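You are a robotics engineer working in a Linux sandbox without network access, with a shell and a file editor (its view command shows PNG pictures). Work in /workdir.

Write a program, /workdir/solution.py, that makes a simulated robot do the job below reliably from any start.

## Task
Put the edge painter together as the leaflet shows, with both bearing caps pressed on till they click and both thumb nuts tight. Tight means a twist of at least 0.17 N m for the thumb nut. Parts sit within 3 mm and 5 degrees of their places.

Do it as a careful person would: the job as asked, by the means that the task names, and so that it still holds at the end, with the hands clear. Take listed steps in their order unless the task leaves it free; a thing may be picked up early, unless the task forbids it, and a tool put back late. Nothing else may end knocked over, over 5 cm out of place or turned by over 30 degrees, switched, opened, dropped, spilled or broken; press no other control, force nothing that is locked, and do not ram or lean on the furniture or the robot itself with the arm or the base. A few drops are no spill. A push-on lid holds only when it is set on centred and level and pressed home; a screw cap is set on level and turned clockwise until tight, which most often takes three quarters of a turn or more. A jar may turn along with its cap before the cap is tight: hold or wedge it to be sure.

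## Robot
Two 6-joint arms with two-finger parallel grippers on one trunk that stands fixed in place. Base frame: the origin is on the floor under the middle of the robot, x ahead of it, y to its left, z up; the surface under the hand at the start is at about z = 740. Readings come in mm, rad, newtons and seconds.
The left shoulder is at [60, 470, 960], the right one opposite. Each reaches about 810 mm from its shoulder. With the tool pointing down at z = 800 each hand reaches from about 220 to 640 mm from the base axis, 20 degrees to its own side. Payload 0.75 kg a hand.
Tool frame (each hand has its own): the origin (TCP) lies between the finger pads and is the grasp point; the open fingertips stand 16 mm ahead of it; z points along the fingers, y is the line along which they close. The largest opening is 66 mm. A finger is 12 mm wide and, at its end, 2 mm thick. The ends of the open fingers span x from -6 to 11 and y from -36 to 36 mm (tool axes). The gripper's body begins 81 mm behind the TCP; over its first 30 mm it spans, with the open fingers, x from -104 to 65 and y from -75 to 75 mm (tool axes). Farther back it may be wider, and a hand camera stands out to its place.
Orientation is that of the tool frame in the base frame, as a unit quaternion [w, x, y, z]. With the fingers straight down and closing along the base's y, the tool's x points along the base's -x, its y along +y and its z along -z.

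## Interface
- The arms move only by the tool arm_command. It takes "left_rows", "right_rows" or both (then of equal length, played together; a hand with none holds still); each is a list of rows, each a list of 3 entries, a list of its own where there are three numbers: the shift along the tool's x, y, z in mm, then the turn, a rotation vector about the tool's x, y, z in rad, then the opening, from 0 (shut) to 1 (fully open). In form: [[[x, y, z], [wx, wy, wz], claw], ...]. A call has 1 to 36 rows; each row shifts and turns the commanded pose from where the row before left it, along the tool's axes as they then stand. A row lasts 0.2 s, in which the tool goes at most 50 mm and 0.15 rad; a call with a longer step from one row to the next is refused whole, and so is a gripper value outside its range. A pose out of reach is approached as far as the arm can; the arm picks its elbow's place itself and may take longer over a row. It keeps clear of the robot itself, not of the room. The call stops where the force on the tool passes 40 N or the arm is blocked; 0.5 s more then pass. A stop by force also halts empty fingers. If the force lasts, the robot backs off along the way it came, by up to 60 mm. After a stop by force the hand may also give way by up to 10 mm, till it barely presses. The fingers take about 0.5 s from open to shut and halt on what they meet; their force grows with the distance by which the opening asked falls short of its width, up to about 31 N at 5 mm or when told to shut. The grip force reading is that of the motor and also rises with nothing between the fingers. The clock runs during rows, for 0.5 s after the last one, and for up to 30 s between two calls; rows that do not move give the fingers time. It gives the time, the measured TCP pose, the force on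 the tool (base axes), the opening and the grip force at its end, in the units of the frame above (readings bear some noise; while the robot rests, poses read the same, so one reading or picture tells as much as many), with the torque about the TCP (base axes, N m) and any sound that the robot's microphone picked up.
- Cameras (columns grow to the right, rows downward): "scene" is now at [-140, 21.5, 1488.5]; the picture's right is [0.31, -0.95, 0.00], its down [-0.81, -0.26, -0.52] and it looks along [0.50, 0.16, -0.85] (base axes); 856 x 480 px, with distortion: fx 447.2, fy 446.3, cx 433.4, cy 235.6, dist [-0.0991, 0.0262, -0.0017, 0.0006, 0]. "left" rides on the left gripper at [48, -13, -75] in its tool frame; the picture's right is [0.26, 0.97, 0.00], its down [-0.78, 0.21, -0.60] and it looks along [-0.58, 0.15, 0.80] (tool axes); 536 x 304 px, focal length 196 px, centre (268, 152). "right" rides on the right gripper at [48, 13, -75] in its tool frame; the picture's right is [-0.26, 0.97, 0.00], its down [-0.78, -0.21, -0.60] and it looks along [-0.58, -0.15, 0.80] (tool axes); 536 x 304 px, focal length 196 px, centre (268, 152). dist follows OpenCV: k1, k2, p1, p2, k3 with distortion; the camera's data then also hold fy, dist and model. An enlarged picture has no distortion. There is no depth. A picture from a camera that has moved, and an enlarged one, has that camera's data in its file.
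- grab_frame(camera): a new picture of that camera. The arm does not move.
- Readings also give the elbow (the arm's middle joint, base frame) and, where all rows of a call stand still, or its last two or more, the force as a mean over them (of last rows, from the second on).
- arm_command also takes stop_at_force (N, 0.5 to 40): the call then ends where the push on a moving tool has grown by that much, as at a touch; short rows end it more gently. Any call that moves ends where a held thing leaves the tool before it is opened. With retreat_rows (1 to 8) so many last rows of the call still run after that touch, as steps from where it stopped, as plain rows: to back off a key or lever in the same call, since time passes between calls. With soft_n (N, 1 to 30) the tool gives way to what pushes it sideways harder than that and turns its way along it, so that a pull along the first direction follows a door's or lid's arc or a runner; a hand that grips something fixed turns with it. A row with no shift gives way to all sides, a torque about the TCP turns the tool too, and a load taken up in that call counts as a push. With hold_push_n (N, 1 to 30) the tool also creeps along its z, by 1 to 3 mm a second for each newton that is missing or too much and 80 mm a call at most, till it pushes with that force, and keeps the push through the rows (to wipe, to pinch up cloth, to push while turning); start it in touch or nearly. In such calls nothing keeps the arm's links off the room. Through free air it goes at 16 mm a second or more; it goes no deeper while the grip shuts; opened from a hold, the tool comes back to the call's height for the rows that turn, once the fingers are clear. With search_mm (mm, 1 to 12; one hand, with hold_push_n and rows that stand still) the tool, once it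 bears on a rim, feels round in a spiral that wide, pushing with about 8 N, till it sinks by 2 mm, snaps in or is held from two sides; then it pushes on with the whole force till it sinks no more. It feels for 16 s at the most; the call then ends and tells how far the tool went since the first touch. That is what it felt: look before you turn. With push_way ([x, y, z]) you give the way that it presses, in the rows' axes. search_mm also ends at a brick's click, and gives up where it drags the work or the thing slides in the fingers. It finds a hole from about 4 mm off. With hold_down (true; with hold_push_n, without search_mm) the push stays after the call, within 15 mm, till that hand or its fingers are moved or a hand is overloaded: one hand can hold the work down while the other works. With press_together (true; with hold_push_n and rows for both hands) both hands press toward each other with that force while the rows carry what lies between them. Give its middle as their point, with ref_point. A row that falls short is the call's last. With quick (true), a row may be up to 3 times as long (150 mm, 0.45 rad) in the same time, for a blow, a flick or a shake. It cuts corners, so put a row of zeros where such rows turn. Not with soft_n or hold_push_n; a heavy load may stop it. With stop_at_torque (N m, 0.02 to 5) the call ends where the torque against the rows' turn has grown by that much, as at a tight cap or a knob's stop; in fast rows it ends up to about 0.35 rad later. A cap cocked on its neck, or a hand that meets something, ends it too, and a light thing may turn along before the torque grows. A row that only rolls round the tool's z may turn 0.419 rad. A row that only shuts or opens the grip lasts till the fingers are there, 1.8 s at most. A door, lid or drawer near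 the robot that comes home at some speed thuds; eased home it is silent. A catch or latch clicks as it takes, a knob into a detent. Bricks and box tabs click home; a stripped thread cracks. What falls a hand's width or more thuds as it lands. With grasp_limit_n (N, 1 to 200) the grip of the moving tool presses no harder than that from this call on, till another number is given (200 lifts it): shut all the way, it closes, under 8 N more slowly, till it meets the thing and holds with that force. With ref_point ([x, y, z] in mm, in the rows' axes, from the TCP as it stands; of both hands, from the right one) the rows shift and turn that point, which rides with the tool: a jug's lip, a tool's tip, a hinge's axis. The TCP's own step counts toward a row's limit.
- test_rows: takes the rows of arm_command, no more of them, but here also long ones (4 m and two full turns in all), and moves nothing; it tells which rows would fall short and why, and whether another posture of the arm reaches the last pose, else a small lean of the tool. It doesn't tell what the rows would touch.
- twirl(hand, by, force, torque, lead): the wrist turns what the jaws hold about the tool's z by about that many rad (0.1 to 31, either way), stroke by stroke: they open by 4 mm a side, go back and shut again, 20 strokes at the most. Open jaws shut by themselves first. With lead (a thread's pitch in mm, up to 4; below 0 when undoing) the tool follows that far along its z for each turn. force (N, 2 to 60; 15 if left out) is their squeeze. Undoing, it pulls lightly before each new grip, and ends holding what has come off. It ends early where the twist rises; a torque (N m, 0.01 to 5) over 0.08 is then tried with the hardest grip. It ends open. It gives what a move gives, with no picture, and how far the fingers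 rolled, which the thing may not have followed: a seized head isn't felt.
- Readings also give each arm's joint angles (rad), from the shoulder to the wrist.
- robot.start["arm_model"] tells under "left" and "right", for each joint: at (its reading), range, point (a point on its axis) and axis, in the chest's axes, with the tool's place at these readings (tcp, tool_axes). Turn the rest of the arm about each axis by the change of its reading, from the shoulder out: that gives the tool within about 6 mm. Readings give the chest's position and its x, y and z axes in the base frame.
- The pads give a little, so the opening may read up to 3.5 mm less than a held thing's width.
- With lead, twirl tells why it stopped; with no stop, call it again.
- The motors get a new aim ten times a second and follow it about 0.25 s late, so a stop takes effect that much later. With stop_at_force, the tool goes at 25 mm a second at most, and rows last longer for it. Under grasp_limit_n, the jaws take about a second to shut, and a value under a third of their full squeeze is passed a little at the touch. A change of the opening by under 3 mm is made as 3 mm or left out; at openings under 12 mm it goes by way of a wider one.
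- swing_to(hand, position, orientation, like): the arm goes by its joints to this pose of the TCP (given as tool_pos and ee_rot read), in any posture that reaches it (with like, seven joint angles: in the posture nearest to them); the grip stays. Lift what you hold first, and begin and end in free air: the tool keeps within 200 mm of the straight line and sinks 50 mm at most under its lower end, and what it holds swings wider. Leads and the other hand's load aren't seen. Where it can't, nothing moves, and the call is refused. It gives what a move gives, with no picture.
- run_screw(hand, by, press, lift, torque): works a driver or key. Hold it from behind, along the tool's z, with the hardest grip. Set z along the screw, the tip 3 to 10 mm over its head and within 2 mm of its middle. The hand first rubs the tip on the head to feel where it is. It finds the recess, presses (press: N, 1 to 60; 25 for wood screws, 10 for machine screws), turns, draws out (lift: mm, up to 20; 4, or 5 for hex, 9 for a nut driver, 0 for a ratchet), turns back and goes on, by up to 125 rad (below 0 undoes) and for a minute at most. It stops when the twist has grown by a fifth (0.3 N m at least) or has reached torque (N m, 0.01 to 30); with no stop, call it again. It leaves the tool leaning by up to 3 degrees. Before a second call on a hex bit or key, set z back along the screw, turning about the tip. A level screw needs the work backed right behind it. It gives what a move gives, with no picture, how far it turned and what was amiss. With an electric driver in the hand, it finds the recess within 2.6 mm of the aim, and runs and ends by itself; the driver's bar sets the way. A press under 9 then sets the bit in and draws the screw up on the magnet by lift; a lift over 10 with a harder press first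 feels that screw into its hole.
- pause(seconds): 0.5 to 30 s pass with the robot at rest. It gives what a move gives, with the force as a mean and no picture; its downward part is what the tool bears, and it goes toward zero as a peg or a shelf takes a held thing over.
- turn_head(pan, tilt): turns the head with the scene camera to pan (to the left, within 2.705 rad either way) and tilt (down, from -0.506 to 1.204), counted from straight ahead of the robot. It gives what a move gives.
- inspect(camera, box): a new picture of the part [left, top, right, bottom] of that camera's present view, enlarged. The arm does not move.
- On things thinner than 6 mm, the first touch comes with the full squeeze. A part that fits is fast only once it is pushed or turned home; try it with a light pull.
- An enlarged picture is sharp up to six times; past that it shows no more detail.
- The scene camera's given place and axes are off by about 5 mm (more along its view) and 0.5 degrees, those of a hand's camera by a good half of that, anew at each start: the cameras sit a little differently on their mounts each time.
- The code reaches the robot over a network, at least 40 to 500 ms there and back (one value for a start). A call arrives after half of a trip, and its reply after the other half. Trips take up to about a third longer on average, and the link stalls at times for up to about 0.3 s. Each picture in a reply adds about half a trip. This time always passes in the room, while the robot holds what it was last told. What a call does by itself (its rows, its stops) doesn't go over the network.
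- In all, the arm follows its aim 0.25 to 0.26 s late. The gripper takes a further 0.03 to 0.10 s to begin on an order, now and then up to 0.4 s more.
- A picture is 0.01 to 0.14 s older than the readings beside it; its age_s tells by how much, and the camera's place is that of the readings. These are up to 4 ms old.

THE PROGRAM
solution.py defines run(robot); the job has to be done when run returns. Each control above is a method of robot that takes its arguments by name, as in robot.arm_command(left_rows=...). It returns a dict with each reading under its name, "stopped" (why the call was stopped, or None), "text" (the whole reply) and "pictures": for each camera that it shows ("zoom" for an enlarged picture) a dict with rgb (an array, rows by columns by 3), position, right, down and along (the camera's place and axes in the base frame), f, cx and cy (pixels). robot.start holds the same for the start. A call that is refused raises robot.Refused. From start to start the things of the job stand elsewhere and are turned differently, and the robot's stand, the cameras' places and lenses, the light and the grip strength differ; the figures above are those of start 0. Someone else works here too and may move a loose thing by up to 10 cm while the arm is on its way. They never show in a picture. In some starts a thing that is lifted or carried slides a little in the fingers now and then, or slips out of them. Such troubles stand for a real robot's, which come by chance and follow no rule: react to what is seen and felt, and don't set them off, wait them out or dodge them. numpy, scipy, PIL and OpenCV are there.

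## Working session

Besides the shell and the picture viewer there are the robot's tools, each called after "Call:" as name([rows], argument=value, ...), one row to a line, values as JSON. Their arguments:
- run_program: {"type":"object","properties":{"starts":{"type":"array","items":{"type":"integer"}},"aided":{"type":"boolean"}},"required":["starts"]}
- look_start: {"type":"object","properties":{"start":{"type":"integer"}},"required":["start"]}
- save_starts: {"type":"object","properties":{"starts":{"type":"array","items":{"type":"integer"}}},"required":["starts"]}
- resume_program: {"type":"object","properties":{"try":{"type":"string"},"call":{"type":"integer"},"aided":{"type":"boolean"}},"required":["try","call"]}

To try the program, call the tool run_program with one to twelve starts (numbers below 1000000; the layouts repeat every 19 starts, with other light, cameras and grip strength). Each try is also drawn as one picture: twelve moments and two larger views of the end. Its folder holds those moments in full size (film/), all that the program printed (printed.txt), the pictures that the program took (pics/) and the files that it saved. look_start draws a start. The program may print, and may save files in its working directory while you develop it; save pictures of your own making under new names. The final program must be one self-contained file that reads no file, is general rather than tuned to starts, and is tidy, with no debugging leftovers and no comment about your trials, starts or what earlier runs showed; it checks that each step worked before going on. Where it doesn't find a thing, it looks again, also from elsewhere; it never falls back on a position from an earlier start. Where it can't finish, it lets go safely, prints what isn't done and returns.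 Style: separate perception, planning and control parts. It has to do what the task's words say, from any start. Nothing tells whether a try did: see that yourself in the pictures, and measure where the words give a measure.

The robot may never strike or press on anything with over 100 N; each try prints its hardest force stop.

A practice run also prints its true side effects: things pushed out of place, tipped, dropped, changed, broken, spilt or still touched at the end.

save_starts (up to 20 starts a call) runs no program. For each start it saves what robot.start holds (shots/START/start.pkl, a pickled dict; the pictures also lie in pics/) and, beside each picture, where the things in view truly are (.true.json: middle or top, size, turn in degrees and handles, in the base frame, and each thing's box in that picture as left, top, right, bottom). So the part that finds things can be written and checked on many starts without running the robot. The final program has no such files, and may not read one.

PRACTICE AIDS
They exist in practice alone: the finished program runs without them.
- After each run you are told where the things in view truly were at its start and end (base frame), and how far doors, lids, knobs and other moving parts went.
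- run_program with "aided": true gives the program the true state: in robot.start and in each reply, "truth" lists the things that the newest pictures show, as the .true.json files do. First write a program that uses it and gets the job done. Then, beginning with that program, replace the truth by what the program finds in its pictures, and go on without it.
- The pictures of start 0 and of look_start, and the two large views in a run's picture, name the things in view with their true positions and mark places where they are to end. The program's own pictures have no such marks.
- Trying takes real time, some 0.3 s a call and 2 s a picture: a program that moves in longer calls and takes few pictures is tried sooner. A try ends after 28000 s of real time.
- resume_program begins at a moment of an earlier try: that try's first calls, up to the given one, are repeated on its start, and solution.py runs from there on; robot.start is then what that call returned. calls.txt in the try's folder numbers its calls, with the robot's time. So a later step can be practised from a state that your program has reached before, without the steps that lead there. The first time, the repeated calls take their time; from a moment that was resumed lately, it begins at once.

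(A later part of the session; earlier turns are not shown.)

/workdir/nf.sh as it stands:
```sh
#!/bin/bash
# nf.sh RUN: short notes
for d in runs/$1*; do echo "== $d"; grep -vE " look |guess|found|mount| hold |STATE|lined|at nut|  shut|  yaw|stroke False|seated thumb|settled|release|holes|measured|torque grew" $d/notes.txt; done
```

Call:
run_program(starts=[75,76,77,78,79,80,81,82,83,84,85,86], aided=true)

```text
start 75: the program ran to its end; ended at 1055 s after 761 calls; force stops 0; side effects: none; picture: runs/040_start75/film.png
truly, at the start (base frame, mm): edge painter frame middle [480.0, 20.0, 772.0], turned -90.0 degrees; paint trough middle [565.0, 60.0, 751.0], turned 104.0 degrees; paint roller middle [371.0, 94.0, 764.0], turned -112.0 degrees; paint wiper middle [278.0, -224.0, 751.0], turned -5.0 degrees; guide deck middle [522.0, -214.0, 748.0], turned 80.0 degrees; bearing cap middle [332.0, 24.0, 745.0], turned -176.0 degrees; bearing cap middle [454.0, 195.0, 745.0], turned -85.0 degrees; thumb nut middle [521.0, 191.0, 747.0], turned -135.0 degrees; thumb nut middle [332.0, -133.0, 747.0], turned 69.0 degrees; roller cradle middle [371.0, 94.0, 754.0], turned -112.0 degrees; case lid middle [440.0, -400.0, 767.0], turned 0.0 degrees; knurled handle nut middle [315.0, 360.0, 748.0], turned -90.0 degrees; knurled handle nut middle [370.0, 360.0, 748.0], turned -90.0 degrees; oval turn lock middle [445.0, 345.0, 749.0], turned -90.0 degrees; rivet cap middle [315.0, 421.0, 745.0], turned -90.0 degrees; rivet cap middle [370.0, 421.0, 745.0], turned -90.0 degrees
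truly, at the end (base frame, mm): edge painter frame middle [412.0, -39.0, 772.0], turned -120.0 degrees; paint trough middle [412.0, -39.0, 763.0], turned 60.0 degrees; paint roller middle [412.0, -39.0, 779.0], turned -120.0 degrees; paint wiper middle [399.0, -62.0, 775.0], turned 60.0 degrees; guide deck middle [412.0, -39.0, 798.0], turned 60.0 degrees; bearing cap middle [432.0, -50.0, 793.0], turned 59.0 degrees; bearing cap middle [392.0, -27.0, 792.0], turned 59.0 degrees; thumb nut middle [420.0, 29.0, 800.0], turned -69.0 degrees; thumb nut middle [405.0, -106.0, 800.0], turned 67.0 degrees; rivet cap middle [315.0, 473.0, 745.0], turned -90.0 degrees; rivet cap middle [370.0, 473.0, 745.0], turned -90.0 degrees; rivet cap middle [315.0, 421.0, 745.0], turned -90.0 degrees; rivet cap middle [315.0, 525.0, 745.0], turned -90.0 degrees; rivet cap middle [370.0, 421.0, 745.0], turned -90.0 degrees; rivet cap middle [370.0, 525.0, 745.0], turned -90.0 degrees; case lid middle [440.0, -400.0, 767.0], turned 0.0 degrees
Trouble: the trough is not where it was
Trouble: the bearing cap slipped out of the fingers
The edge painter is put together.
calls 761 clock 1055 real 854

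start 76: the program ran to its end; ended at 1304 s after 838 calls; force stops 0; side effects: none; picture: runs/040_start76/film.png
truly, at the start (base frame, mm): edge painter frame middle [414.0, 89.0, 772.0], turned -171.0 degrees; paint trough middle [440.0, 307.0, 751.0], turned 124.0 degrees; paint roller middle [354.0, 273.0, 764.0], turned -74.0 degrees; paint wiper middle [287.0, 116.0, 751.0], turned 105.0 degrees; guide deck middle [456.0, -90.0, 748.0], turned -3.0 degrees; bearing cap middle [444.0, -233.0, 745.0], turned 29.0 degrees; bearing cap middle [235.0, 118.0, 745.0], turned -75.0 degrees; thumb nut middle [507.0, -6.0, 747.0], turned -14.0 degrees; thumb nut middle [347.0, -186.0, 747.0], turned -154.0 degrees; roller cradle middle [354.0, 272.0, 754.0], turned -74.0 degrees; case lid middle [390.0, -350.0, 767.0], turned 0.0 degrees; knurled handle nut middle [320.0, 410.0, 748.0], turned -90.0 degrees; knurled handle nut middle [265.0, 410.0, 748.0], turned -90.0 degrees; oval turn lock middle [395.0, 395.0, 749.0], turned -90.0 degrees; edge painter leaflet middle [702.0, 30.0, 873.0], turned -95.0 degrees; name card frame middle [480.0, 400.0, 744.0], turned -90.0 degrees
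truly, at the end (base frame, mm): edge painter frame middle [414.0, 94.0, 772.0], turned -172.0 degrees; paint trough middle [414.0, 94.0, 763.0], turned -172.0 degrees; paint roller middle [414.0, 95.0, 779.0], turned -172.0 degrees; paint wiper middle [388.0, 91.0, 775.0], turned 8.0 degrees; guide deck middle [413.0, 94.0, 798.0], turned 8.0 degrees; bearing cap middle [411.0, 117.0, 792.0], turned 7.0 degrees; bearing cap middle [417.0, 71.0, 792.0], turned -172.0 degrees; thumb nut middle [356.0, 58.0, 800.0], turned -52.0 degrees; thumb nut middle [472.0, 130.0, 800.0], turned -176.0 degrees; rivet cap middle [320.0, 471.0, 745.0], turned -90.0 degrees; knurled handle nut middle [320.0, 410.0, 748.0], turned -90.0 degrees; rivet cap middle [320.0, 523.0, 745.0], turned -90.0 degrees; rivet cap middle [265.0, 471.0, 745.0], turned -90.0 degrees; strap keeper middle [385.0, 475.0, 744.0], turned -90.0 degrees; long divider middle [336.0, -590.0, 762.0], turned -90.0 degrees; knurled handle nut middle [265.0, 410.0, 748.0], turned -90.0 degrees
Trouble: the bearing cap is not where it was
The edge painter is put together.
calls 838 clock 1304 real 968

start 77: the program ran to its end; ended at 1351 s after 770 calls; force stops 0; side effects: none; picture: runs/040_start77/film.png
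truly, at the start (base frame, mm): edge painter frame middle [400.0, 95.0, 772.0], turned 173.0 degrees; paint trough middle [498.0, 245.0, 751.0], turned 34.0 degrees; paint roller middle [402.0, 231.0, 764.0], turned -66.0 degrees; paint wiper middle [227.0, 136.0, 751.0], turned -139.0 degrees; guide deck middle [427.0, -96.0, 748.0], turned 54.0 degrees; bearing cap middle [495.0, 179.0, 745.0], turned -14.0 degrees; bearing cap middle [413.0, 336.0, 745.0], turned -74.0 degrees; thumb nut middle [296.0, 241.0, 747.0], turned -138.0 degrees; thumb nut middle [246.0, -114.0, 747.0], turned 77.0 degrees; case lid middle [390.0, -300.0, 767.0], turned 0.0 degrees; roller cradle middle [402.0, 231.0, 754.0], turned -66.0 degrees; edge painter leaflet middle [666.0, 52.0, 873.0], turned -89.0 degrees; oval turn lock middle [395.0, 445.0, 749.0], turned -90.0 degrees; knurled handle nut middle [320.0, 460.0, 748.0], turned -90.0 degrees; knurled handle nut middle [265.0, 460.0, 748.0], turned -90.0 degrees; name card frame middle [480.0, 450.0, 744.0], turned -90.0 degrees
truly, at the end (base frame, mm): edge painter frame middle [398.0, 104.0, 772.0], turned 175.0 degrees; paint trough middle [398.0, 104.0, 763.0], turned 174.0 degrees; paint roller middle [398.0, 104.0, 779.0], turned -5.0 degrees; paint wiper middle [372.0, 107.0, 775.0], turned 174.0 degrees; guide deck middle [398.0, 104.0, 798.0], turned -5.0 degrees; bearing cap middle [400.0, 128.0, 793.0], turned 175.0 degrees; bearing cap middle [396.0, 81.0, 793.0], turned 174.0 degrees; thumb nut middle [334.0, 82.0, 800.0], turned -16.0 degrees; thumb nut middle [462.0, 126.0, 800.0], turned -153.0 degrees; long divider middle [336.0, -540.0, 762.0], turned -90.0 degrees; short divider middle [304.0, -540.0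, 762.0], turned -90.0 degrees; knurled handle nut middle [320.0, 460.0, 748.0], turned -90.0 degrees; short divider middle [272.0, -540.0, 762.0], turned -90.0 degrees; knurled handle nut middle [265.0, 460.0, 748.0], turned -90.0 degrees; rivet cap middle [320.0, 521.0, 745.0], turned -90.0 degrees; short divider middle [240.0, -540.0, 762.0], turned -90.0 degrees
Trouble: the wiper is not where it was
The edge painter is put together.
calls 770 clock 1351 real 949

start 78: the program ran to its end; ended at 1834 s after 964 calls; force stops 0; side effects: none; picture: runs/040_start78/film.png
truly, at the start (base frame, mm): edge painter frame middle [452.0, 70.0, 772.0], turned -166.0 degrees; paint trough middle [615.0, 10.0, 751.0], turned 76.0 degrees; paint roller middle [481.0, 184.0, 764.0], turned -108.0 degrees; paint wiper middle [388.0, -25.0, 751.0], turned 41.0 degrees; guide deck middle [538.0, -220.0, 748.0], turned 74.0 degrees; bearing cap middle [648.0, 116.0, 745.0], turned -170.0 degrees; bearing cap middle [495.0, -51.0, 745.0], turned 68.0 degrees; thumb nut middle [428.0, -109.0, 747.0], turned -104.0 degrees; thumb nut middle [445.0, -182.0, 747.0], turned -18.0 degrees; case lid middle [490.0, -400.0, 767.0], turned 0.0 degrees; roller cradle middle [481.0, 183.0, 754.0], turned -108.0 degrees; knurled handle nut middle [365.0, 360.0, 748.0], turned -90.0 degrees; knurled handle nut middle [420.0, 360.0, 748.0], turned -90.0 degrees
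truly, at the end (base frame, mm): edge painter frame middle [407.0, 78.0, 772.0], turned -174.0 degrees; paint trough middle [407.0, 79.0, 763.0], turned -174.0 degrees; paint roller middle [407.0, 79.0, 779.0], turned -174.0 degrees; guide deck middle [406.0, 79.0, 798.0], turned 6.0 degrees; bearing cap middle [409.0, 55.0, 792.0], turned -174.0 degrees; bearing cap middle [404.0, 102.0, 792.0], turned 6.0 degrees; thumb nut middle [465.0, 113.0, 800.0], turned -129.0 degrees; thumb nut middle [348.0, 44.0, 800.0], turned -69.0 degrees; rivet cap middle [365.0, 473.0, 745.0], turned -90.0 degrees; rivet cap middle [365.0, 421.0, 745.0], turned -90.0 degrees; rivet cap middle [365.0, 525.0, 745.0], turned -90.0 degrees; rivet cap middle [420.0, 473.0, 745.0], turned -90.0 degrees; rivet cap middle [420.0, 421.0, 745.0], turned -90.0 degrees; rivet cap middle [420.0, 525.0, 745.0], turned -90.0 degrees; knurled handle nut middle [365.0, 360.0, 748.0], turned -90.0 degrees; short divider middle [340.0, -640.0, 762.0], turned -90.0 degrees
Trouble: the trough is not where it was
Trouble: the bearing cap does not sit in its place
Trouble: the bearing cap is not where it was
Trouble: the bearing cap does not click
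Trouble: the bearing cap does not sit in its place
The edge painter is put together.
calls 964 clock 1833 real 1168

start 79: the program ran to its end; ended at 983 s after 720 calls; force stops 0; side effects: none; picture: runs/040_start79/film.png
truly, at the start (base frame, mm): edge painter frame middle [418.0, 94.0, 772.0], turned -165.0 degrees; paint trough middle [498.0, 235.0, 751.0], turned 116.0 degrees; paint roller middle [284.0, 235.0, 764.0], turned -89.0 degrees; paint wiper middle [269.0, -97.0, 751.0], turned -131.0 degrees; guide deck middle [432.0, -176.0, 748.0], turned 70.0 degrees; bearing cap middle [287.0, 91.0, 745.0], turned 80.0 degrees; bearing cap middle [342.0, -210.0, 745.0], turned 84.0 degrees; thumb nut middle [456.0, -53.0, 747.0], turned -125.0 degrees; thumb nut middle [323.0, -73.0, 747.0], turned -2.0 degrees; roller cradle middle [284.0, 235.0, 754.0], turned -89.0 degrees; edge painter leaflet middle [682.0, 54.0, 873.0], turned -100.0 degrees; oval turn lock middle [395.0, 395.0, 749.0], turned -90.0 degrees; case lid middle [390.0, -350.0, 767.0], turned 0.0 degrees; knurled handle nut middle [320.0, 410.0, 748.0], turned -90.0 degrees; knurled handle nut middle [265.0, 410.0, 748.0], turned -90.0 degrees; name card frame middle [480.0, 400.0, 744.0], turned -90.0 degrees
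truly, at the end (base frame, mm): edge painter frame middle [422.0, 83.0, 772.0], turned -169.0 degrees; paint trough middle [423.0, 83.0, 763.0], turned 11.0 degrees; paint roller middle [422.0, 84.0, 779.0], turned -169.0 degrees; guide deck middle [422.0, 82.0, 798.0], turned 11.0 degrees; bearing cap middle [427.0, 60.0, 792.0], turned -170.0 degrees; bearing cap middle [418.0, 106.0, 792.0], turned -168.0 degrees; thumb nut middle [367.0, 43.0, 800.0], turned -128.0 degrees; thumb nut middle [478.0, 123.0, 800.0], turned -27.0 degrees; rivet cap middle [320.0, 471.0, 745.0], turned -90.0 degrees; knurled handle nut middle [320.0, 410.0, 748.0], turned -90.0 degrees; strap keeper middle [385.0, 475.0, 744.0], turned -90.0 degrees; rivet cap middle [320.0, 523.0, 745.0], turned -90.0 degrees; rivet cap middle [265.0, 471.0, 745.0], turned -90.0 degrees; long divider middle [336.0, -590.0, 762.0], turned -90.0 degrees; short divider middle [304.0, -590.0, 762.0], turned -90.0 degrees; knurled handle nut middle [265.0, 410.0, 748.0], turned -90.0 degrees
The edge painter is put together.
calls 720 clock 983 real 832

start 80: the program ran to its end; ended at 1082 s after 741 calls; force stops 0; side effects: none; picture: runs/040_start80/film.png
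truly, at the start (base frame, mm): edge painter frame middle [360.0, -153.0, 772.0], turned 175.0 degrees; paint trough middle [458.0, -35.0, 751.0], turned -133.0 degrees; paint roller middle [294.0, 78.0, 764.0], turned -66.0 degrees; paint wiper middle [335.0, -252.0, 751.0], turned -17.0 degrees; guide deck middle [514.0, -294.0, 748.0], turned 85.0 degrees; bearing cap middle [224.0, -65.0, 745.0], turned -116.0 degrees; bearing cap middle [411.0, 59.0, 745.0], turned 17.0 degrees; thumb nut middle [526.0, -165.0, 747.0], turned 116.0 degrees; thumb nut middle [485.0, 61.0, 747.0], turned 37.0 degrees; roller cradle middle [294.0, 77.0, 754.0], turned -66.0 degrees; knurled handle nut middle [265.0, 260.0, 748.0], turned -90.0 degrees; knurled handle nut middle [320.0, 260.0, 748.0], turned -90.0 degrees; oval turn lock middle [395.0, 245.0, 749.0], turned -90.0 degrees; rivet cap middle [265.0, 321.0, 745.0], turned -90.0 degrees; rivet cap middle [320.0, 321.0, 745.0], turned -90.0 degrees; name card frame middle [480.0, 250.0, 744.0], turned -90.0 degrees
truly, at the end (base frame, mm): edge painter frame middle [363.0, -153.0, 772.0], turned 173.0 degrees; paint trough middle [364.0, -153.0, 763.0], turned -8.0 degrees; paint roller middle [363.0, -153.0, 779.0], turned -8.0 degrees; guide deck middle [364.0, -152.0, 798.0], turned 173.0 degrees; bearing cap middle [366.0, -129.0, 792.0], turned -8.0 degrees; bearing cap middle [360.0, -176.0, 792.0], turned -8.0 degrees; thumb nut middle [428.0, -133.0, 800.0], turned -152.0 degrees; thumb nut middle [298.0, -172.0, 800.0], turned -161.0 degrees; case lid middle [390.0, -500.0, 767.0], turned 0.0 degrees; rivet cap middle [320.0, 425.0, 745.0], turned -90.0 degrees; rivet cap middle [265.0, 425.0, 745.0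], turned -90.0 degrees; strap keeper middle [385.0, 405.0, 744.0], turned -90.0 degrees; rivet cap middle [320.0, 373.0, 745.0], turned -90.0 degrees; rivet cap middle [265.0, 373.0, 745.0], turned -90.0 degrees; rolled handle middle [250.0, 620.0, 765.0], turned -90.0 degrees; rivet cap middle [320.0, 321.0, 745.0], turned -90.0 degrees
Trouble: the trough is not where it was
The edge painter is put together.
calls 741 clock 1082 real 860

start 81: the program ran to its end; ended at 1305 s after 781 calls; force stops 0; side effects: none; picture: runs/040_start81/film.png
truly, at the start (base frame, mm): edge painter frame middle [420.0, 11.0, 772.0], turned -170.0 degrees; paint trough middle [315.0, 189.0, 751.0], turned -17.0 degrees; paint roller middle [445.0, 188.0, 764.0], turned -104.0 degrees; paint wiper middle [540.0, 154.0, 751.0], turned 135.0 degrees; guide deck middle [394.0, -147.0, 748.0], turned -152.0 degrees; bearing cap middle [247.0, 142.0, 745.0], turned -113.0 degrees; bearing cap middle [548.0, -71.0, 745.0], turned -169.0 degrees; thumb nut middle [374.0, 95.0, 747.0], turned -84.0 degrees; thumb nut middle [259.0, 58.0, 747.0], turned 8.0 degrees; roller cradle middle [444.0, 187.0, 754.0], turned -104.0 degrees; oval turn lock middle [395.0, 345.0, 749.0], turned -90.0 degrees; knurled handle nut middle [320.0, 360.0, 748.0], turned -90.0 degrees; name card frame middle [480.0, 350.0, 744.0], turned -90.0 degrees; knurled handle nut middle [265.0, 360.0, 748.0], turned -90.0 degrees; edge painter leaflet middle [677.0, 85.0, 873.0], turned -90.0 degrees; strap keeper middle [385.0, 425.0, 744.0], turned -90.0 degrees
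truly, at the end (base frame, mm): edge painter frame middle [347.0, 12.0, 772.0], turned -169.0 degrees; paint trough middle [347.0, 13.0, 763.0], turned -169.0 degrees; paint roller middle [347.0, 12.0, 779.0], turned 12.0 degrees; guide deck middle [347.0, 12.0, 798.0], turned 11.0 degrees; bearing cap middle [343.0, 36.0, 793.0], turned -169.0 degrees; bearing cap middle [352.0, -11.0, 792.0], turned -169.0 degrees; thumb nut middle [403.0, 52.0, 800.0], turned -75.0 degrees; thumb nut middle [292.0, -27.0, 800.0], turned 19.0 degrees; case lid middle [390.0, -400.0, 767.0], turned 0.0 degrees; rivet cap middle [320.0, 473.0, 745.0], turned -90.0 degrees; rivet cap middle [320.0, 421.0, 745.0], turned -90.0 degrees; strap keeper middle [385.0, 425.0, 744.0], turned -90.0 degrees; rivet cap middle [320.0, 525.0, 745.0], turned -90.0 degrees; strap keeper middle [385.0, 505.0, 744.0], turned -90.0 degrees; rivet cap middle [265.0, 473.0, 745.0], turned -90.0 degrees; rivet cap middle [265.0, 421.0, 745.0], turned -90.0 degrees
Trouble: the thumb nut is not where it was
The edge painter is put together.
calls 781 clock 1305 real 935

start 82: the program ran to its end; ended at 1459 s after 783 calls; force stops 0; side effects: none; picture: runs/040_start82/film.png
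truly, at the start (base frame, mm): edge painter frame middle [433.0, 16.0, 772.0], turned 91.0 degrees; paint trough middle [544.0, 237.0, 751.0], turned -132.0 degrees; paint roller middle [407.0, 181.0, 764.0], turned -98.0 degrees; paint wiper middle [514.0, 166.0, 751.0], turned 123.0 degrees; guide deck middle [360.0, -209.0, 748.0], turned 105.0 degrees; bearing cap middle [261.0, -119.0, 745.0], turned -143.0 degrees; bearing cap middle [546.0, -6.0, 745.0], turned -11.0 degrees; thumb nut middle [478.0, -128.0, 747.0], turned 90.0 degrees; thumb nut middle [226.0, -43.0, 747.0], turned 121.0 degrees; roller cradle middle [407.0, 181.0, 754.0], turned -98.0 degrees; case lid middle [390.0, -400.0, 767.0], turned 0.0 degrees; knurled handle nut middle [265.0, 360.0, 748.0], turned -90.0 degrees; knurled handle nut middle [320.0, 360.0, 748.0], turned -90.0 degrees; oval turn lock middle [395.0, 345.0, 749.0], turned -90.0 degrees; edge painter leaflet middle [700.0, -82.0, 873.0], turned -97.0 degrees
truly, at the end (base frame, mm): edge painter frame middle [338.0, 19.0, 772.0], turned 92.0 degrees; paint trough middle [338.0, 20.0, 763.0], turned -88.0 degrees; paint roller middle [338.0, 19.0, 779.0], turned -89.0 degrees; paint wiper middle [337.0, 46.0, 775.0], turned 92.0 degrees; guide deck middle [339.0, 20.0, 798.0], turned 92.0 degrees; bearing cap middle [315.0, 19.0, 792.0], turned 91.0 degrees; thumb nut middle [368.0, -42.0, 800.0], turned 95.0 degrees; thumb nut middle [308.0, 81.0, 800.0], turned -170.0 degrees; case lid middle [390.0, -400.0, 767.0], turned 0.0 degrees; rivet cap middle [320.0, 473.0, 745.0], turned -90.0 degrees; rivet cap middle [320.0, 525.0, 745.0], turned -90.0 degrees; rivet cap middle [320.0, 421.0, 745.0], turned -90.0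 degrees; rivet cap middle [265.0, 473.0, 745.0], turned -90.0 degrees; strap keeper middle [385.0, 505.0, 744.0], turned -90.0 degrees; rivet cap middle [265.0, 525.0, 745.0], turned -90.0 degrees; strap keeper middle [385.0, 425.0, 744.0], turned -90.0 degrees
The edge painter is put together.
calls 783 clock 1459 real 963

start 83: the program ran to its end; ended at 978 s after 720 calls; force stops 0; side effects: none; picture: runs/040_start83/film.png
truly, at the start (base frame, mm): edge painter frame middle [379.0, 19.0, 772.0], turned 56.0 degrees; paint trough middle [407.0, 226.0, 751.0], turned 134.0 degrees; paint roller middle [295.0, 156.0, 764.0], turned -85.0 degrees; paint wiper middle [489.0, 166.0, 751.0], turned -18.0 degrees; guide deck middle [440.0, -233.0, 748.0], turned 102.0 degrees; bearing cap middle [527.0, -47.0, 745.0], turned 76.0 degrees; bearing cap middle [490.0, -95.0, 745.0], turned -155.0 degrees; thumb nut middle [355.0, -293.0, 747.0], turned 134.0 degrees; thumb nut middle [289.0, -124.0, 747.0], turned -167.0 degrees; roller cradle middle [295.0, 155.0, 754.0], turned -85.0 degrees; case lid middle [390.0, -400.0, 767.0], turned 0.0 degrees; oval turn lock middle [395.0, 345.0, 749.0], turned -90.0 degrees; knurled handle nut middle [320.0, 360.0, 748.0], turned -90.0 degrees; knurled handle nut middle [265.0, 360.0, 748.0], turned -90.0 degrees; name card frame middle [480.0, 350.0, 744.0], turned -90.0 degrees; rivet cap middle [320.0, 421.0, 745.0], turned -90.0 degrees
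truly, at the end (base frame, mm): edge painter frame middle [358.0, 16.0, 772.0], turned 61.0 degrees; paint trough middle [358.0, 16.0, 763.0], turned 61.0 degrees; paint roller middle [358.0, 16.0, 779.0], turned 61.0 degrees; paint wiper middle [370.0, 40.0, 775.0], turned 61.0 degrees; guide deck middle [359.0, 16.0, 798.0], turned -119.0 degrees; bearing cap middle [378.0, 4.0, 792.0], turned -119.0 degrees; bearing cap middle [337.0, 27.0, 792.0], turned -119.0 degrees; thumb nut middle [352.0, -52.0, 800.0], turned 120.0 degrees; thumb nut middle [363.0, 84.0, 800.0], turned -111.0 degrees; case lid middle [390.0, -400.0, 767.0], turned 0.0 degrees; rivet cap middle [320.0, 473.0, 745.0], turned -90.0 degrees; rivet cap middle [320.0, 525.0, 745.0], turned -90.0 degrees; rivet cap middle [320.0, 421.0, 745.0], turned -90.0 degrees; rivet cap middle [265.0, 473.0, 745.0], turned -90.0 degrees; strap keeper middle [385.0, 505.0, 744.0], turned -90.0 degrees; strap keeper middle [385.0, 425.0, 744.0], turned -90.0 degrees
The edge painter is put together.
calls 720 clock 978 real 805

start 84: the program ran to its end; ended at 1258 s after 885 calls; force stops 0; side effects: none; picture: runs/040_start84/film.png
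truly, at the start (base frame, mm): edge painter frame middle [405.0, 63.0, 772.0], turned -91.0 degrees; paint trough middle [509.0, -13.0, 751.0], turned -63.0 degrees; paint roller middle [288.0, 198.0, 764.0], turned -83.0 degrees; paint wiper middle [294.0, 82.0, 751.0], turned -66.0 degrees; guide deck middle [454.0, -170.0, 748.0], turned -60.0 degrees; bearing cap middle [390.0, 252.0, 745.0], turned -116.0 degrees; bearing cap middle [499.0, 230.0, 745.0], turned -40.0 degrees; thumb nut middle [232.0, 31.0, 747.0], turned 162.0 degrees; thumb nut middle [236.0, -206.0, 747.0], turned 51.0 degrees; roller cradle middle [288.0, 197.0, 754.0], turned -83.0 degrees; knurled handle nut middle [320.0, 410.0, 748.0], turned -90.0 degrees; knurled handle nut middle [265.0, 410.0, 748.0], turned -90.0 degrees; oval turn lock middle [395.0, 395.0, 749.0], turned -90.0 degrees; case lid middle [390.0, -350.0, 767.0], turned 0.0 degrees; name card frame middle [480.0, 400.0, 744.0], turned -90.0 degrees; rivet cap middle [320.0, 471.0, 745.0], turned -90.0 degrees
truly, at the end (base frame, mm): edge painter frame middle [386.0, 56.0, 772.0], turned -112.0 degrees; paint trough middle [386.0, 57.0, 763.0], turned -112.0 degrees; paint roller middle [385.0, 56.0, 779.0], turned 68.0 degrees; paint wiper middle [396.0, 81.0, 775.0], turned -113.0 degrees; guide deck middle [386.0, 56.0, 798.0], turned -112.0 degrees; bearing cap middle [364.0, 65.0, 793.0], turned 67.0 degrees; bearing cap middle [408.0, 47.0, 792.0], turned -113.0 degrees; thumb nut middle [384.0, 124.0, 800.0], turned -112.0 degrees; thumb nut middle [388.0, -12.0, 800.0], turned 120.0 degrees; rivet cap middle [320.0, 471.0, 745.0], turned -90.0 degrees; knurled handle nut middle [320.0, 410.0, 748.0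], turned -90.0 degrees; rivet cap middle [320.0, 523.0, 745.0], turned -90.0 degrees; strap keeper middle [385.0, 475.0, 744.0], turned -90.0 degrees; rivet cap middle [265.0, 471.0, 745.0], turned -90.0 degrees; long divider middle [336.0, -590.0, 762.0], turned -90.0 degrees; short divider middle [304.0, -590.0, 762.0], turned -90.0 degrees
Trouble: the wiper is not where it was
Trouble: the bearing cap is not where it was
Trouble: the fingers missed the bearing cap
Trouble: the bearing cap is not where it was
Trouble: the bearing cap is not where it was
The edge painter is put together.
calls 885 clock 1258 real 1051

start 85: the program ran to its end; ended at 1130 s after 832 calls; force stops 0; side effects: none; picture: runs/040_start85/film.png
truly, at the start (base frame, mm): edge painter frame middle [530.0, 20.0, 772.0], turned -90.0 degrees; paint trough middle [611.0, 77.0, 751.0], turned -88.0 degrees; paint roller middle [560.0, 167.0, 764.0], turned -61.0 degrees; paint wiper middle [630.0, -89.0, 751.0], turned 17.0 degrees; guide deck middle [490.0, -169.0, 748.0], turned 96.0 degrees; bearing cap middle [343.0, -108.0, 745.0], turned 18.0 degrees; bearing cap middle [335.0, -200.0, 745.0], turned 106.0 degrees; thumb nut middle [354.0, -1.0, 747.0], turned 53.0 degrees; thumb nut middle [427.0, 73.0, 747.0], turned -30.0 degrees; roller cradle middle [560.0, 167.0, 754.0], turned -61.0 degrees; knurled handle nut middle [365.0, 360.0, 748.0], turned -90.0 degrees; knurled handle nut middle [420.0, 360.0, 748.0], turned -90.0 degrees; oval turn lock middle [495.0, 345.0, 749.0], turned -90.0 degrees; rivet cap middle [365.0, 421.0, 745.0], turned -90.0 degrees; rivet cap middle [420.0, 421.0, 745.0], turned -90.0 degrees
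truly, at the end (base frame, mm): edge painter frame middle [428.0, 89.0, 772.0], turned -151.0 degrees; paint trough middle [427.0, 89.0, 763.0], turned 29.0 degrees; paint roller middle [428.0, 90.0, 779.0], turned 29.0 degrees; paint wiper middle [404.0, 76.0, 775.0], turned 29.0 degrees; guide deck middle [428.0, 90.0, 798.0], turned 29.0 degrees; bearing cap middle [439.0, 69.0, 792.0], turned -151.0 degrees; bearing cap middle [416.0, 110.0, 792.0], turned 30.0 degrees; thumb nut middle [387.0, 35.0, 800.0], turned 56.0 degrees; thumb nut middle [468.0, 144.0, 800.0], turned -61.0 degrees; rivet cap middle [365.0, 473.0, 745.0], turned -90.0 degrees; rivet cap middle [365.0, 421.0, 745.0], turned -90.0 degrees; rivet cap middle [365.0, 525.0, 745.0], turned -90.0 degrees; rivet cap middle [420.0, 473.0, 745.0], turned -90.0 degrees; rivet cap middle [420.0, 421.0, 745.0], turned -90.0 degrees; rivet cap middle [420.0, 525.0, 745.0], turned -90.0 degrees; knurled handle nut middle [365.0, 360.0, 748.0], turned -90.0 degrees
Trouble: the thumb nut slipped out of the fingers
Trouble: the bearing cap is not where it was
Trouble: the thumb nut slipped out of the fingers
The edge painter is put together.
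calls 832 clock 1130 real 914

start 86: the program ran to its end; ended at 1161 s after 851 calls; force stops 0; side effects: none; picture: runs/040_start86/film.png
truly, at the start (base frame, mm): edge painter frame middle [515.0, 9.0, 772.0], turned 16.0 degrees; paint trough middle [443.0, 175.0, 751.0], turned -28.0 degrees; paint roller middle [289.0, 130.0, 764.0], turned -98.0 degrees; paint wiper middle [312.0, -109.0, 751.0], turned 130.0 degrees; guide deck middle [477.0, -131.0, 748.0], turned -15.0 degrees; bearing cap middle [331.0, 55.0, 745.0], turned -32.0 degrees; bearing cap middle [282.0, -189.0, 745.0], turned -32.0 degrees; thumb nut middle [504.0, -243.0, 747.0], turned 131.0 degrees; thumb nut middle [373.0, -34.0, 747.0], turned -72.0 degrees; roller cradle middle [289.0, 130.0, 754.0], turned -98.0 degrees; knurled handle nut middle [315.0, 360.0, 748.0], turned -90.0 degrees; knurled handle nut middle [370.0, 360.0, 748.0], turned -90.0 degrees; oval turn lock middle [445.0, 345.0, 749.0], turned -90.0 degrees; case lid middle [440.0, -400.0, 767.0], turned 0.0 degrees; rivet cap middle [315.0, 421.0, 745.0], turned -90.0 degrees; rivet cap middle [370.0, 421.0, 745.0], turned -90.0 degrees
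truly, at the end (base frame, mm): edge painter frame middle [447.0, 102.0, 772.0], turned 23.0 degrees; paint trough middle [446.0, 102.0, 763.0], turned -157.0 degrees; paint roller middle [447.0, 102.0, 779.0], turned 24.0 degrees; paint wiper middle [471.0, 112.0, 775.0], turned -157.0 degrees; guide deck middle [447.0, 102.0, 798.0], turned 23.0 degrees; bearing cap middle [437.0, 123.0, 792.0], turned -157.0 degrees; bearing cap middle [456.0, 80.0, 793.0], turned -157.0 degrees; thumb nut middle [401.0, 51.0, 800.0], turned 85.0 degrees; thumb nut middle [493.0, 152.0, 800.0], turned -125.0 degrees; rivet cap middle [315.0, 473.0, 745.0], turned -90.0 degrees; rivet cap middle [370.0, 473.0, 745.0], turned -90.0 degrees; rivet cap middle [315.0, 421.0, 745.0], turned -90.0 degrees; rivet cap middle [315.0, 525.0, 745.0], turned -90.0 degrees; rivet cap middle [370.0, 421.0, 745.0], turned -90.0 degrees; rivet cap middle [370.0, 525.0, 745.0], turned -90.0 degrees; knurled handle nut middle [315.0, 360.0, 748.0], turned -90.0 degrees
Trouble: the bearing cap is not where it was
Trouble: the bearing cap is not where it was
The edge painter is put together.
calls 851 clock 1161 real 946
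```

```bash
cd /workdir; cat dev/harness.py | head -90; cat dev/cp.py; cat t.sh
```

```text
class Log:
    def __init__(s,robot): s.r=robot; s.log=[]; s.start=robot.start; s.n=0; s.Refused=robot.Refused; s.clock=0; s.truth=robot.start.get('truth')
    def __getattr__(s,n):
        def f(**k):
            try: r=getattr(s.r,n)(**k)
            except s.Refused as e: s.n+=1;note('REFUSED',n,e);raise
            s.n+=1; s.clock=r.get('clock',s.clock)
            if r.get('truth'): s.truth=r['truth']
            extra={a:b for a,b in r.items() if a not in s.start and not a.endswith('mean force') and a not in ('stopped','text','pictures','taken','stops so far') and 'allow a turn' not in a and 'times;' not in a and not a.startswith('stopped in')}
            if extra or r.get('stopped'): note('EXTRA',n,r.get('stopped'),extra)
            s.log.append((s.n,n,k,{a:(b if a!='pictures' else {c:{x:y for x,y in p.items() if x!='rgb'} for c,p in b.items()}) for a,b in r.items()}))
            return r
        return f
LOG=None;LOOKS=[];NOTES=[]
def fmt(a):
    if isinstance(a,np.ndarray) and a.shape==(6,): return '[%s | %s]'%(' '.join('%.1f'%x for x in a[:3]),' '.join('%.1f'%x for x in a[3:]/DEG))
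    if isinstance(a,(float,np.floating)): return '%.2f'%a
    return str(a).replace('\n',' ; ')
def note(*a): NOTES.append('%d %s'%(LOG.n,' '.join(fmt(x) for x in a)))
def draw(pic,cam,bodies):
    im=np.ascontiguousarray(np.clip(255*(pic.rgb[...,::-1].clip(0)/255)**0.7,0,255).astype('u1'))
    t=Traces(pic,cam,bodies,4)
    if len(t.body):
        gap,tr=t.match(np.zeros(len(t.body)),0.9)
        for p,w in zip(t.pixels,tr):
            cv2.circle(im,tuple(int(v) for v in np.round(p*16)),12,(0,255,0) if w>0.4 else (0,0,255),-1,cv2.LINE_AA,4)
    return im
def hook():
    look,measure,transfer,drag=Sight.look,Sight._measure,Skills.transfer,Skills.drag
    def look2(s,arm,*a,**k):
        before=arm.calibration.state.copy();t0=time.time()
        rec=dict(hand=arm.hand,mount=arm.mount,gap=arm.gap,hold=arm.hold if arm.load else None,held=s.world.things.index(arm.load) if arm.load else None,things=[(t.kind.name,t.pose,t.covariance,t.seat,t.held) for t in s.world.things],mat=s.world.mat)
        try: look(s,arm,*a,**k)
        finally:
            cam=s.camera;bodies=[Body(MAT,s.world.mat)]+list(s.bodies.values())
            note('look',arm.hand,offset(arm.tool(),arm.calibration.tool(arm.q,before)),'sup %.2f n %d'%(cam.support,cam.count),' '.join('%s%d'%(t.kind.name.split()[-1][:2],100*b.support) for t,b in s.bodies.items() if b.count>=20),'%.1fs'%(time.time()-t0))
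            cv2.imwrite('L%03d.jpg'%LOG.n,np.hstack([draw(p,cam,bodies) for p in s.pictures]))
            LOOKS.append(dict(rec,n=LOG.n,q=arm.q.copy(),cam=cam.pose,cov=cam.covariance))
    def measure2(s,thing,body,camera,*wide):
        b=measure(s,thing,body,camera,*wide)
        rest=[Body(x.shape,x.pose) for t,x in s.bodies.items() if t is not thing]
        cv2.imwrite('L%03d.jpg'%LOG.n,np.hstack([draw(p,camera,[Body(MAT,s.world.mat),b]+rest) for p in s.pictures]))
        return b
    def describe(m):
        th=m.thing;t=m.taking(th.pose);g=m.goal@m.grip
        note('MOVE',th.kind.name,m.arm.hand,'w%d lean %d>%d skew %d'%(m.width,np.degrees(np.arccos(min(1,-t[2,2]))),np.degrees(np.arccos(min(1,-g[2,2]))),m.skew/DEG),th.pose[:2,3].round(),'->',m.goal[:2,3].round(),'seat' if m.seat is not None else '')
    def transfer2(s,m): describe(m);transfer(s,m)
    def drag2(s,m): describe(m);drag(s,m)
    Sight.look,Sight._measure,Skills.transfer,Skills.drag=look2,measure2,transfer2,drag2
main=run
def run(robot):
    global LOG
    LOG=Log(robot);hook();t0=time.time()
    try: main(LOG)
    except Exception:
        import traceback;note(traceback.format_exc());print(traceback.format_exc()[-700:])
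    finally:
        print('calls',LOG.n,'clock %.0f real %.0f'%(LOG.clock,time.time()-t0))
        open('notes.txt','w').write('\n'.join(NOTES)+'\n')
        pickle.dump(LOG.log,open('log.pkl','wb'));pickle.dump(LOOKS,open('looks.pkl','wb'))
import io,base64
def _kinds(): return {k:v for k,v in globals().items() if isinstance(v,Kind)}
class _P(pickle.Pickler):
    def persistent_id(s,o):
        if isinstance(o,Log): return 'robot'
        if isinstance(o,(Picture,itertools.cycle)): return 'none'
        if isinstance(o,Kind): return next((k for k,v in _kinds().items() if v is o),None)
        if isinstance(o,type) and o.__name__ in globals() and globals()[o.__name__] is o: return o.__name__
class _U(pickle.Unpickler):
    def persistent_load(s,i): return LOG if i=='robot' else None if i=='none' else globals()[i]
def save_state(job):
    sight=job.sight;keep=sight.pictures,sight.camera,sight.bodies;sight.pictures=sight.camera=sight.bodies=None
    try:
        with open('state_%d.pkl'%LOG.n,'wb') as f: _P(f).dump(job)
    except Exception as e: note('no state',e)
    sight.pictures,sight.camera,sight.bodies=keep
STATE=None;JOB=None
def hook_job():
    install,init,screw,insert=Job._install,Job.__init__,Skills.screw,Skills._insert
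    def install2(s,thing):
        if thing.done: return
        save_state(s);note('STATE',thing.kind.name);install(s,thing)
    def init2(s,robot):
        global JOB
        JOB=s
        if STATE is None: return init(s,robot)
        s.__dict__.update(_U(io.BytesIO(base64.b64decode(STATE[1]))).load().__dict__);s.head_poses=itertools.cycle(s.HEAD_POSES);s.world.sounds='';s.world.leaflet_line=170;LOG.n=STATE[0]
    def screw2(s,nut): save_state(JOB);note('STATE screw');r=screw(s,nut);LOG.grab_frame(camera=[a for a in s.arms if not a.parked][0].hand);note('  final yaw',nut_yaws());return r
    def insert2(s,m): save_state(JOB);note('STATE insert');insert(s,m)
    Job._install,Job.__init__,Skills.screw,Skills._insert=install2,init2,screw2,insert2
d=sorted(__import__('glob').glob('runs/'+sys.argv[1]+'*'),key=len)[0];lo,hi=int(sys.argv[2]),int(sys.argv[3]);last=None
for n,name,k,r in pickle.load(open(d+'/log.pkl','rb')):
    if lo<=n<=hi and r.get('truth'):
        s=' '.join('%s y%d t%d'%([int(v) for v in t['centre']],t['yaw'],t['tilt']) for t in r['truth'] if sys.argv[4] in t['name'])
        if s!=last or r.get('heard'): print(n,name[:5],s,r.get('heard') or '')
        last=s
#!/bin/bash
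cat src/[a-k]_*.py dev/truth.py "$@" > /tmp/run_$$.py; python3 /tmp/run_$$.py $ARGS
```

```bash
cd /workdir; ./nf.sh 040_start78 | grep -A60 "MOVE bearing" | grep -B100 "MOVE deck" | head -70;  ./nf.sh 040_start84 | grep -A60 "MOVE bearing" | grep -B100 "MOVE deck" | head -50
```

```text
232 MOVE bearing cap right w12 lean 14>14 skew 0 [495. -52.] -> [ 360. -191.] 
256 put down [0.5 -1.3 -0.1 | -0.0 0.0 0.6]
256 MOVE bearing cap right w30 lean 52>37 skew 0 [ 361. -192.] -> [409.  53.] seat
283 lowered bearing cap [-1.1 -1.1 -4.9 | 0.1 0.5 0.2]
285 lowered bearing cap [-1.0 -0.8 -0.0 | 0.4 0.5 0.3]
290 seated bearing cap [-0.1 -1.0 1.1 | -3.9 -1.3 -0.6] 0.55 276
294 seated bearing cap [0.2 -0.9 0.0 | -3.8 -1.5 -0.3] 0.48 276
297 seated bearing cap [-4.1 0.6 -9.1 | 3.4 1.6 1.4] 0.67 224
297 TROUBLE the bearing cap does not sit in its place
304 MOVE bearing cap left w30 lean 3>0 skew -8 [405.  53.] -> [405. 100.] seat
307 TROUBLE the bearing cap is not where it was
317 rest bearing cap 0.76 [ 0.  1. -0.]
320 MOVE bearing cap right w30 lean 7>7 skew 0 [373. -99.] -> [ 380. -171.] 
346 put down [-0.1 1.5 -0.1 | 0.0 0.0 0.2]
346 MOVE bearing cap right w30 lean 52>37 skew 0 [ 380. -170.] -> [410.  53.] seat
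374 lowered bearing cap [-1.5 -1.1 -4.3 | -0.2 0.6 0.2]
376 lowered bearing cap [-1.4 -0.7 0.4 | -0.0 0.7 0.1]
381 seated bearing cap [-0.3 -0.1 1.4 | 0.4 -1.0 -0.3] 0.74 276
392 pressing 14 [1.4 -0.3 7.0 | -0.6 -0.6 0.0] False
393 pressing 20 [1.4 -0.4 6.9 | -0.6 -0.6 0.0] False
394 pressing 25 [1.3 -0.1 6.7 | -0.5 -0.5 0.0] False
395 pressed False [1.4 0.2 6.3 | -0.5 -0.5 0.0]
397 TROUBLE the bearing cap does not click
407 seated bearing cap [-2.3 -0.9 4.8 | -0.1 -0.0 0.1] 0.83 318
410 seated bearing cap [-1.6 -1.1 4.0 | 0.1 -0.8 0.2] 0.84 318
413 seated bearing cap [-0.8 -1.3 3.5 | 0.3 -1.1 0.3] 0.81 318
413 TROUBLE the bearing cap does not sit in its place
420 MOVE bearing cap left w30 lean 7>7 skew 0 [408.  51.] -> [406. 100.] seat
451 lowered bearing cap [-0.5 0.1 -1.3 | -0.2 0.1 -0.1]
452 rubbed [0.1 -0.4 -4.6 | 0.1 0.0 -0.2]
454 lowered bearing cap [0.2 -0.5 -0.1 | 0.2 0.1 -0.2]
459 seated bearing cap [0.3 -0.1 0.6 | 2.5 0.8 -0.2] 0.79 250
467 pressing 14 [1.0 -0.6 2.1 | -0.1 -0.0 0.0] False
468 EXTRA arm_command None {'heard': 'snap'}
468 pressed True [0.7 -0.4 1.1 | -0.0 0.0 -0.0]
472 seated bearing cap [0.2 0.2 0.2 | 0.8 0.5 -0.1] 0.84 276
479 rest bearing cap 0.83 [ 0.  1. -0.]
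482 MOVE bearing cap left w12 lean 44>45 skew -8 [649. 115.] -> [ 340. -151.] 
508 put down [0.3 0.1 -0.1 | 0.2 -0.0 -1.3]
508 MOVE bearing cap right w30 lean 37>52 skew 0 [ 341. -151.] -> [320. -51.] 
535 put down [-1.3 2.1 -0.2 | -0.0 -0.0 -0.2]
535 MOVE bearing cap left w30 lean 7>7 skew 0 [319. -49.] -> [410.  53.] seat
563 lowered bearing cap [-0.8 0.1 -1.4 | 0.3 0.1 0.0]
564 rubbed [0.1 -0.3 -5.0 | 0.5 -0.1 0.1]
566 lowered bearing cap [0.2 -0.4 0.1 | 0.5 -0.0 0.2]
571 seated bearing cap [-0.1 -0.1 0.6 | 0.3 -0.2 0.4] 0.83 276
579 pressing 14 [0.5 -1.5 2.1 | -0.1 -0.1 -0.0] False
580 EXTRA arm_command None {'heard': 'snap'}
580 pressed True [0.5 -1.3 1.3 | -0.1 -0.1 -0.1]
584 seated bearing cap [0.1 -0.4 0.6 | 0.8 0.1 0.2] 0.83 276
588 MOVE deck right w34 lean 30>30 skew 0 [ 539. -221.] -> [408.  76.] seat
231 MOVE bearing cap left w30 lean 0>0 skew 0 [387. 249.] -> [418. 217.] 
254 put down [0.5 1.4 -0.1 | -0.0 0.1 -0.4]
254 MOVE bearing cap left w30 lean 52>37 skew 0 [418. 218.] -> [378. 217.] 
261 TROUBLE the bearing cap is not where it was
274 rest bearing cap 0.78 [-0.  1. -0.]
274 MOVE bearing cap left w30 lean 52>37 skew 0 [418. 218.] -> [378. 257.] 
280 sought bearing cap [11.6 17.1 -0.0 | 0.0 0.0 -14.9] 0.44 0.66 80
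286 TROUBLE the fingers missed the bearing cap
293 survey misses bearing cap 0.33 176
299 rest bearing cap 0.38 [ 0.  1. -0.]
299 TROUBLE the bearing cap is not where it was
313 rest bearing cap 0.38 [-0.  1.  0.]
313 TROUBLE the bearing cap is not where it was
326 rest bearing cap 0.76 [-0.  1. -0.]
326 MOVE bearing cap left w30 lean 52>37 skew 0 [418. 218.] -> [378. 257.] 
349 put down [-2.5 -0.7 -0.1 | 0.1 0.1 0.5]
349 MOVE bearing cap left w30 lean 0>0 skew 0 [375. 256.] -> [364.  63.] seat
372 lowered bearing cap [-0.3 -1.0 -1.2 | 0.5 0.5 0.0]
373 rubbed [0.3 -0.4 -4.3 | 0.8 0.3 0.2]
375 lowered bearing cap [0.8 -0.8 0.1 | 0.8 0.3 0.2]
377 EXTRA arm_command None {'heard': 'snap'}
380 seated bearing cap [-0.2 -0.6 -0.1 | 0.2 0.3 -0.8] 0.76 276
389 pressing 14 [0.9 -1.3 2.9 | -0.4 -0.3 0.3] True
390 pressing 20 [1.1 -1.4 2.8 | -0.4 -0.4 0.3] True
391 pressed True [1.1 -1.2 2.7 | -0.4 -0.4 0.2]
395 seated bearing cap [-0.4 0.1 -0.5 | 0.8 0.0 -0.6] 0.81 276
403 rest bearing cap 0.80 [-0.  1. -0.]
406 MOVE bearing cap left w30 lean 0>0 skew 0 [497. 227.] -> [378. 217.] 
433 put down [-0.5 0.5 -0.1 | 0.0 0.1 0.0]
433 MOVE bearing cap left w30 lean 37>52 skew 0 [377. 218.] -> [418. 217.] 
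458 put down [-0.8 0.7 -0.3 | 0.0 0.0 -0.1]
458 MOVE bearing cap left w30 lean 7>7 skew 0 [417. 218.] -> [407.  45.] seat
481 lowered bearing cap [-0.2 0.1 -1.2 | 0.3 0.3 0.1]
482 rubbed [0.6 -0.7 -5.0 | 0.5 0.2 0.1]
484 lowered bearing cap [1.1 -1.2 -0.9 | 0.6 0.2 0.1]
489 seated bearing cap [-0.6 -1.3 -0.9 | -0.2 -0.6 0.0] 0.83 276
497 pressing 14 [0.4 -0.8 2.5 | -0.1 0.0 0.0] False
498 EXTRA arm_command None {'heard': 'snap'}
498 pressed True [0.2 -0.6 1.4 | 0.1 0.2 0.0]
502 seated bearing cap [-0.7 -0.8 -0.3 | 0.0 -0.0 -0.3] 0.77 276
506 MOVE deck right w34 lean 14>14 skew 0 [ 450. -173.] -> [385.  56.] seat
```

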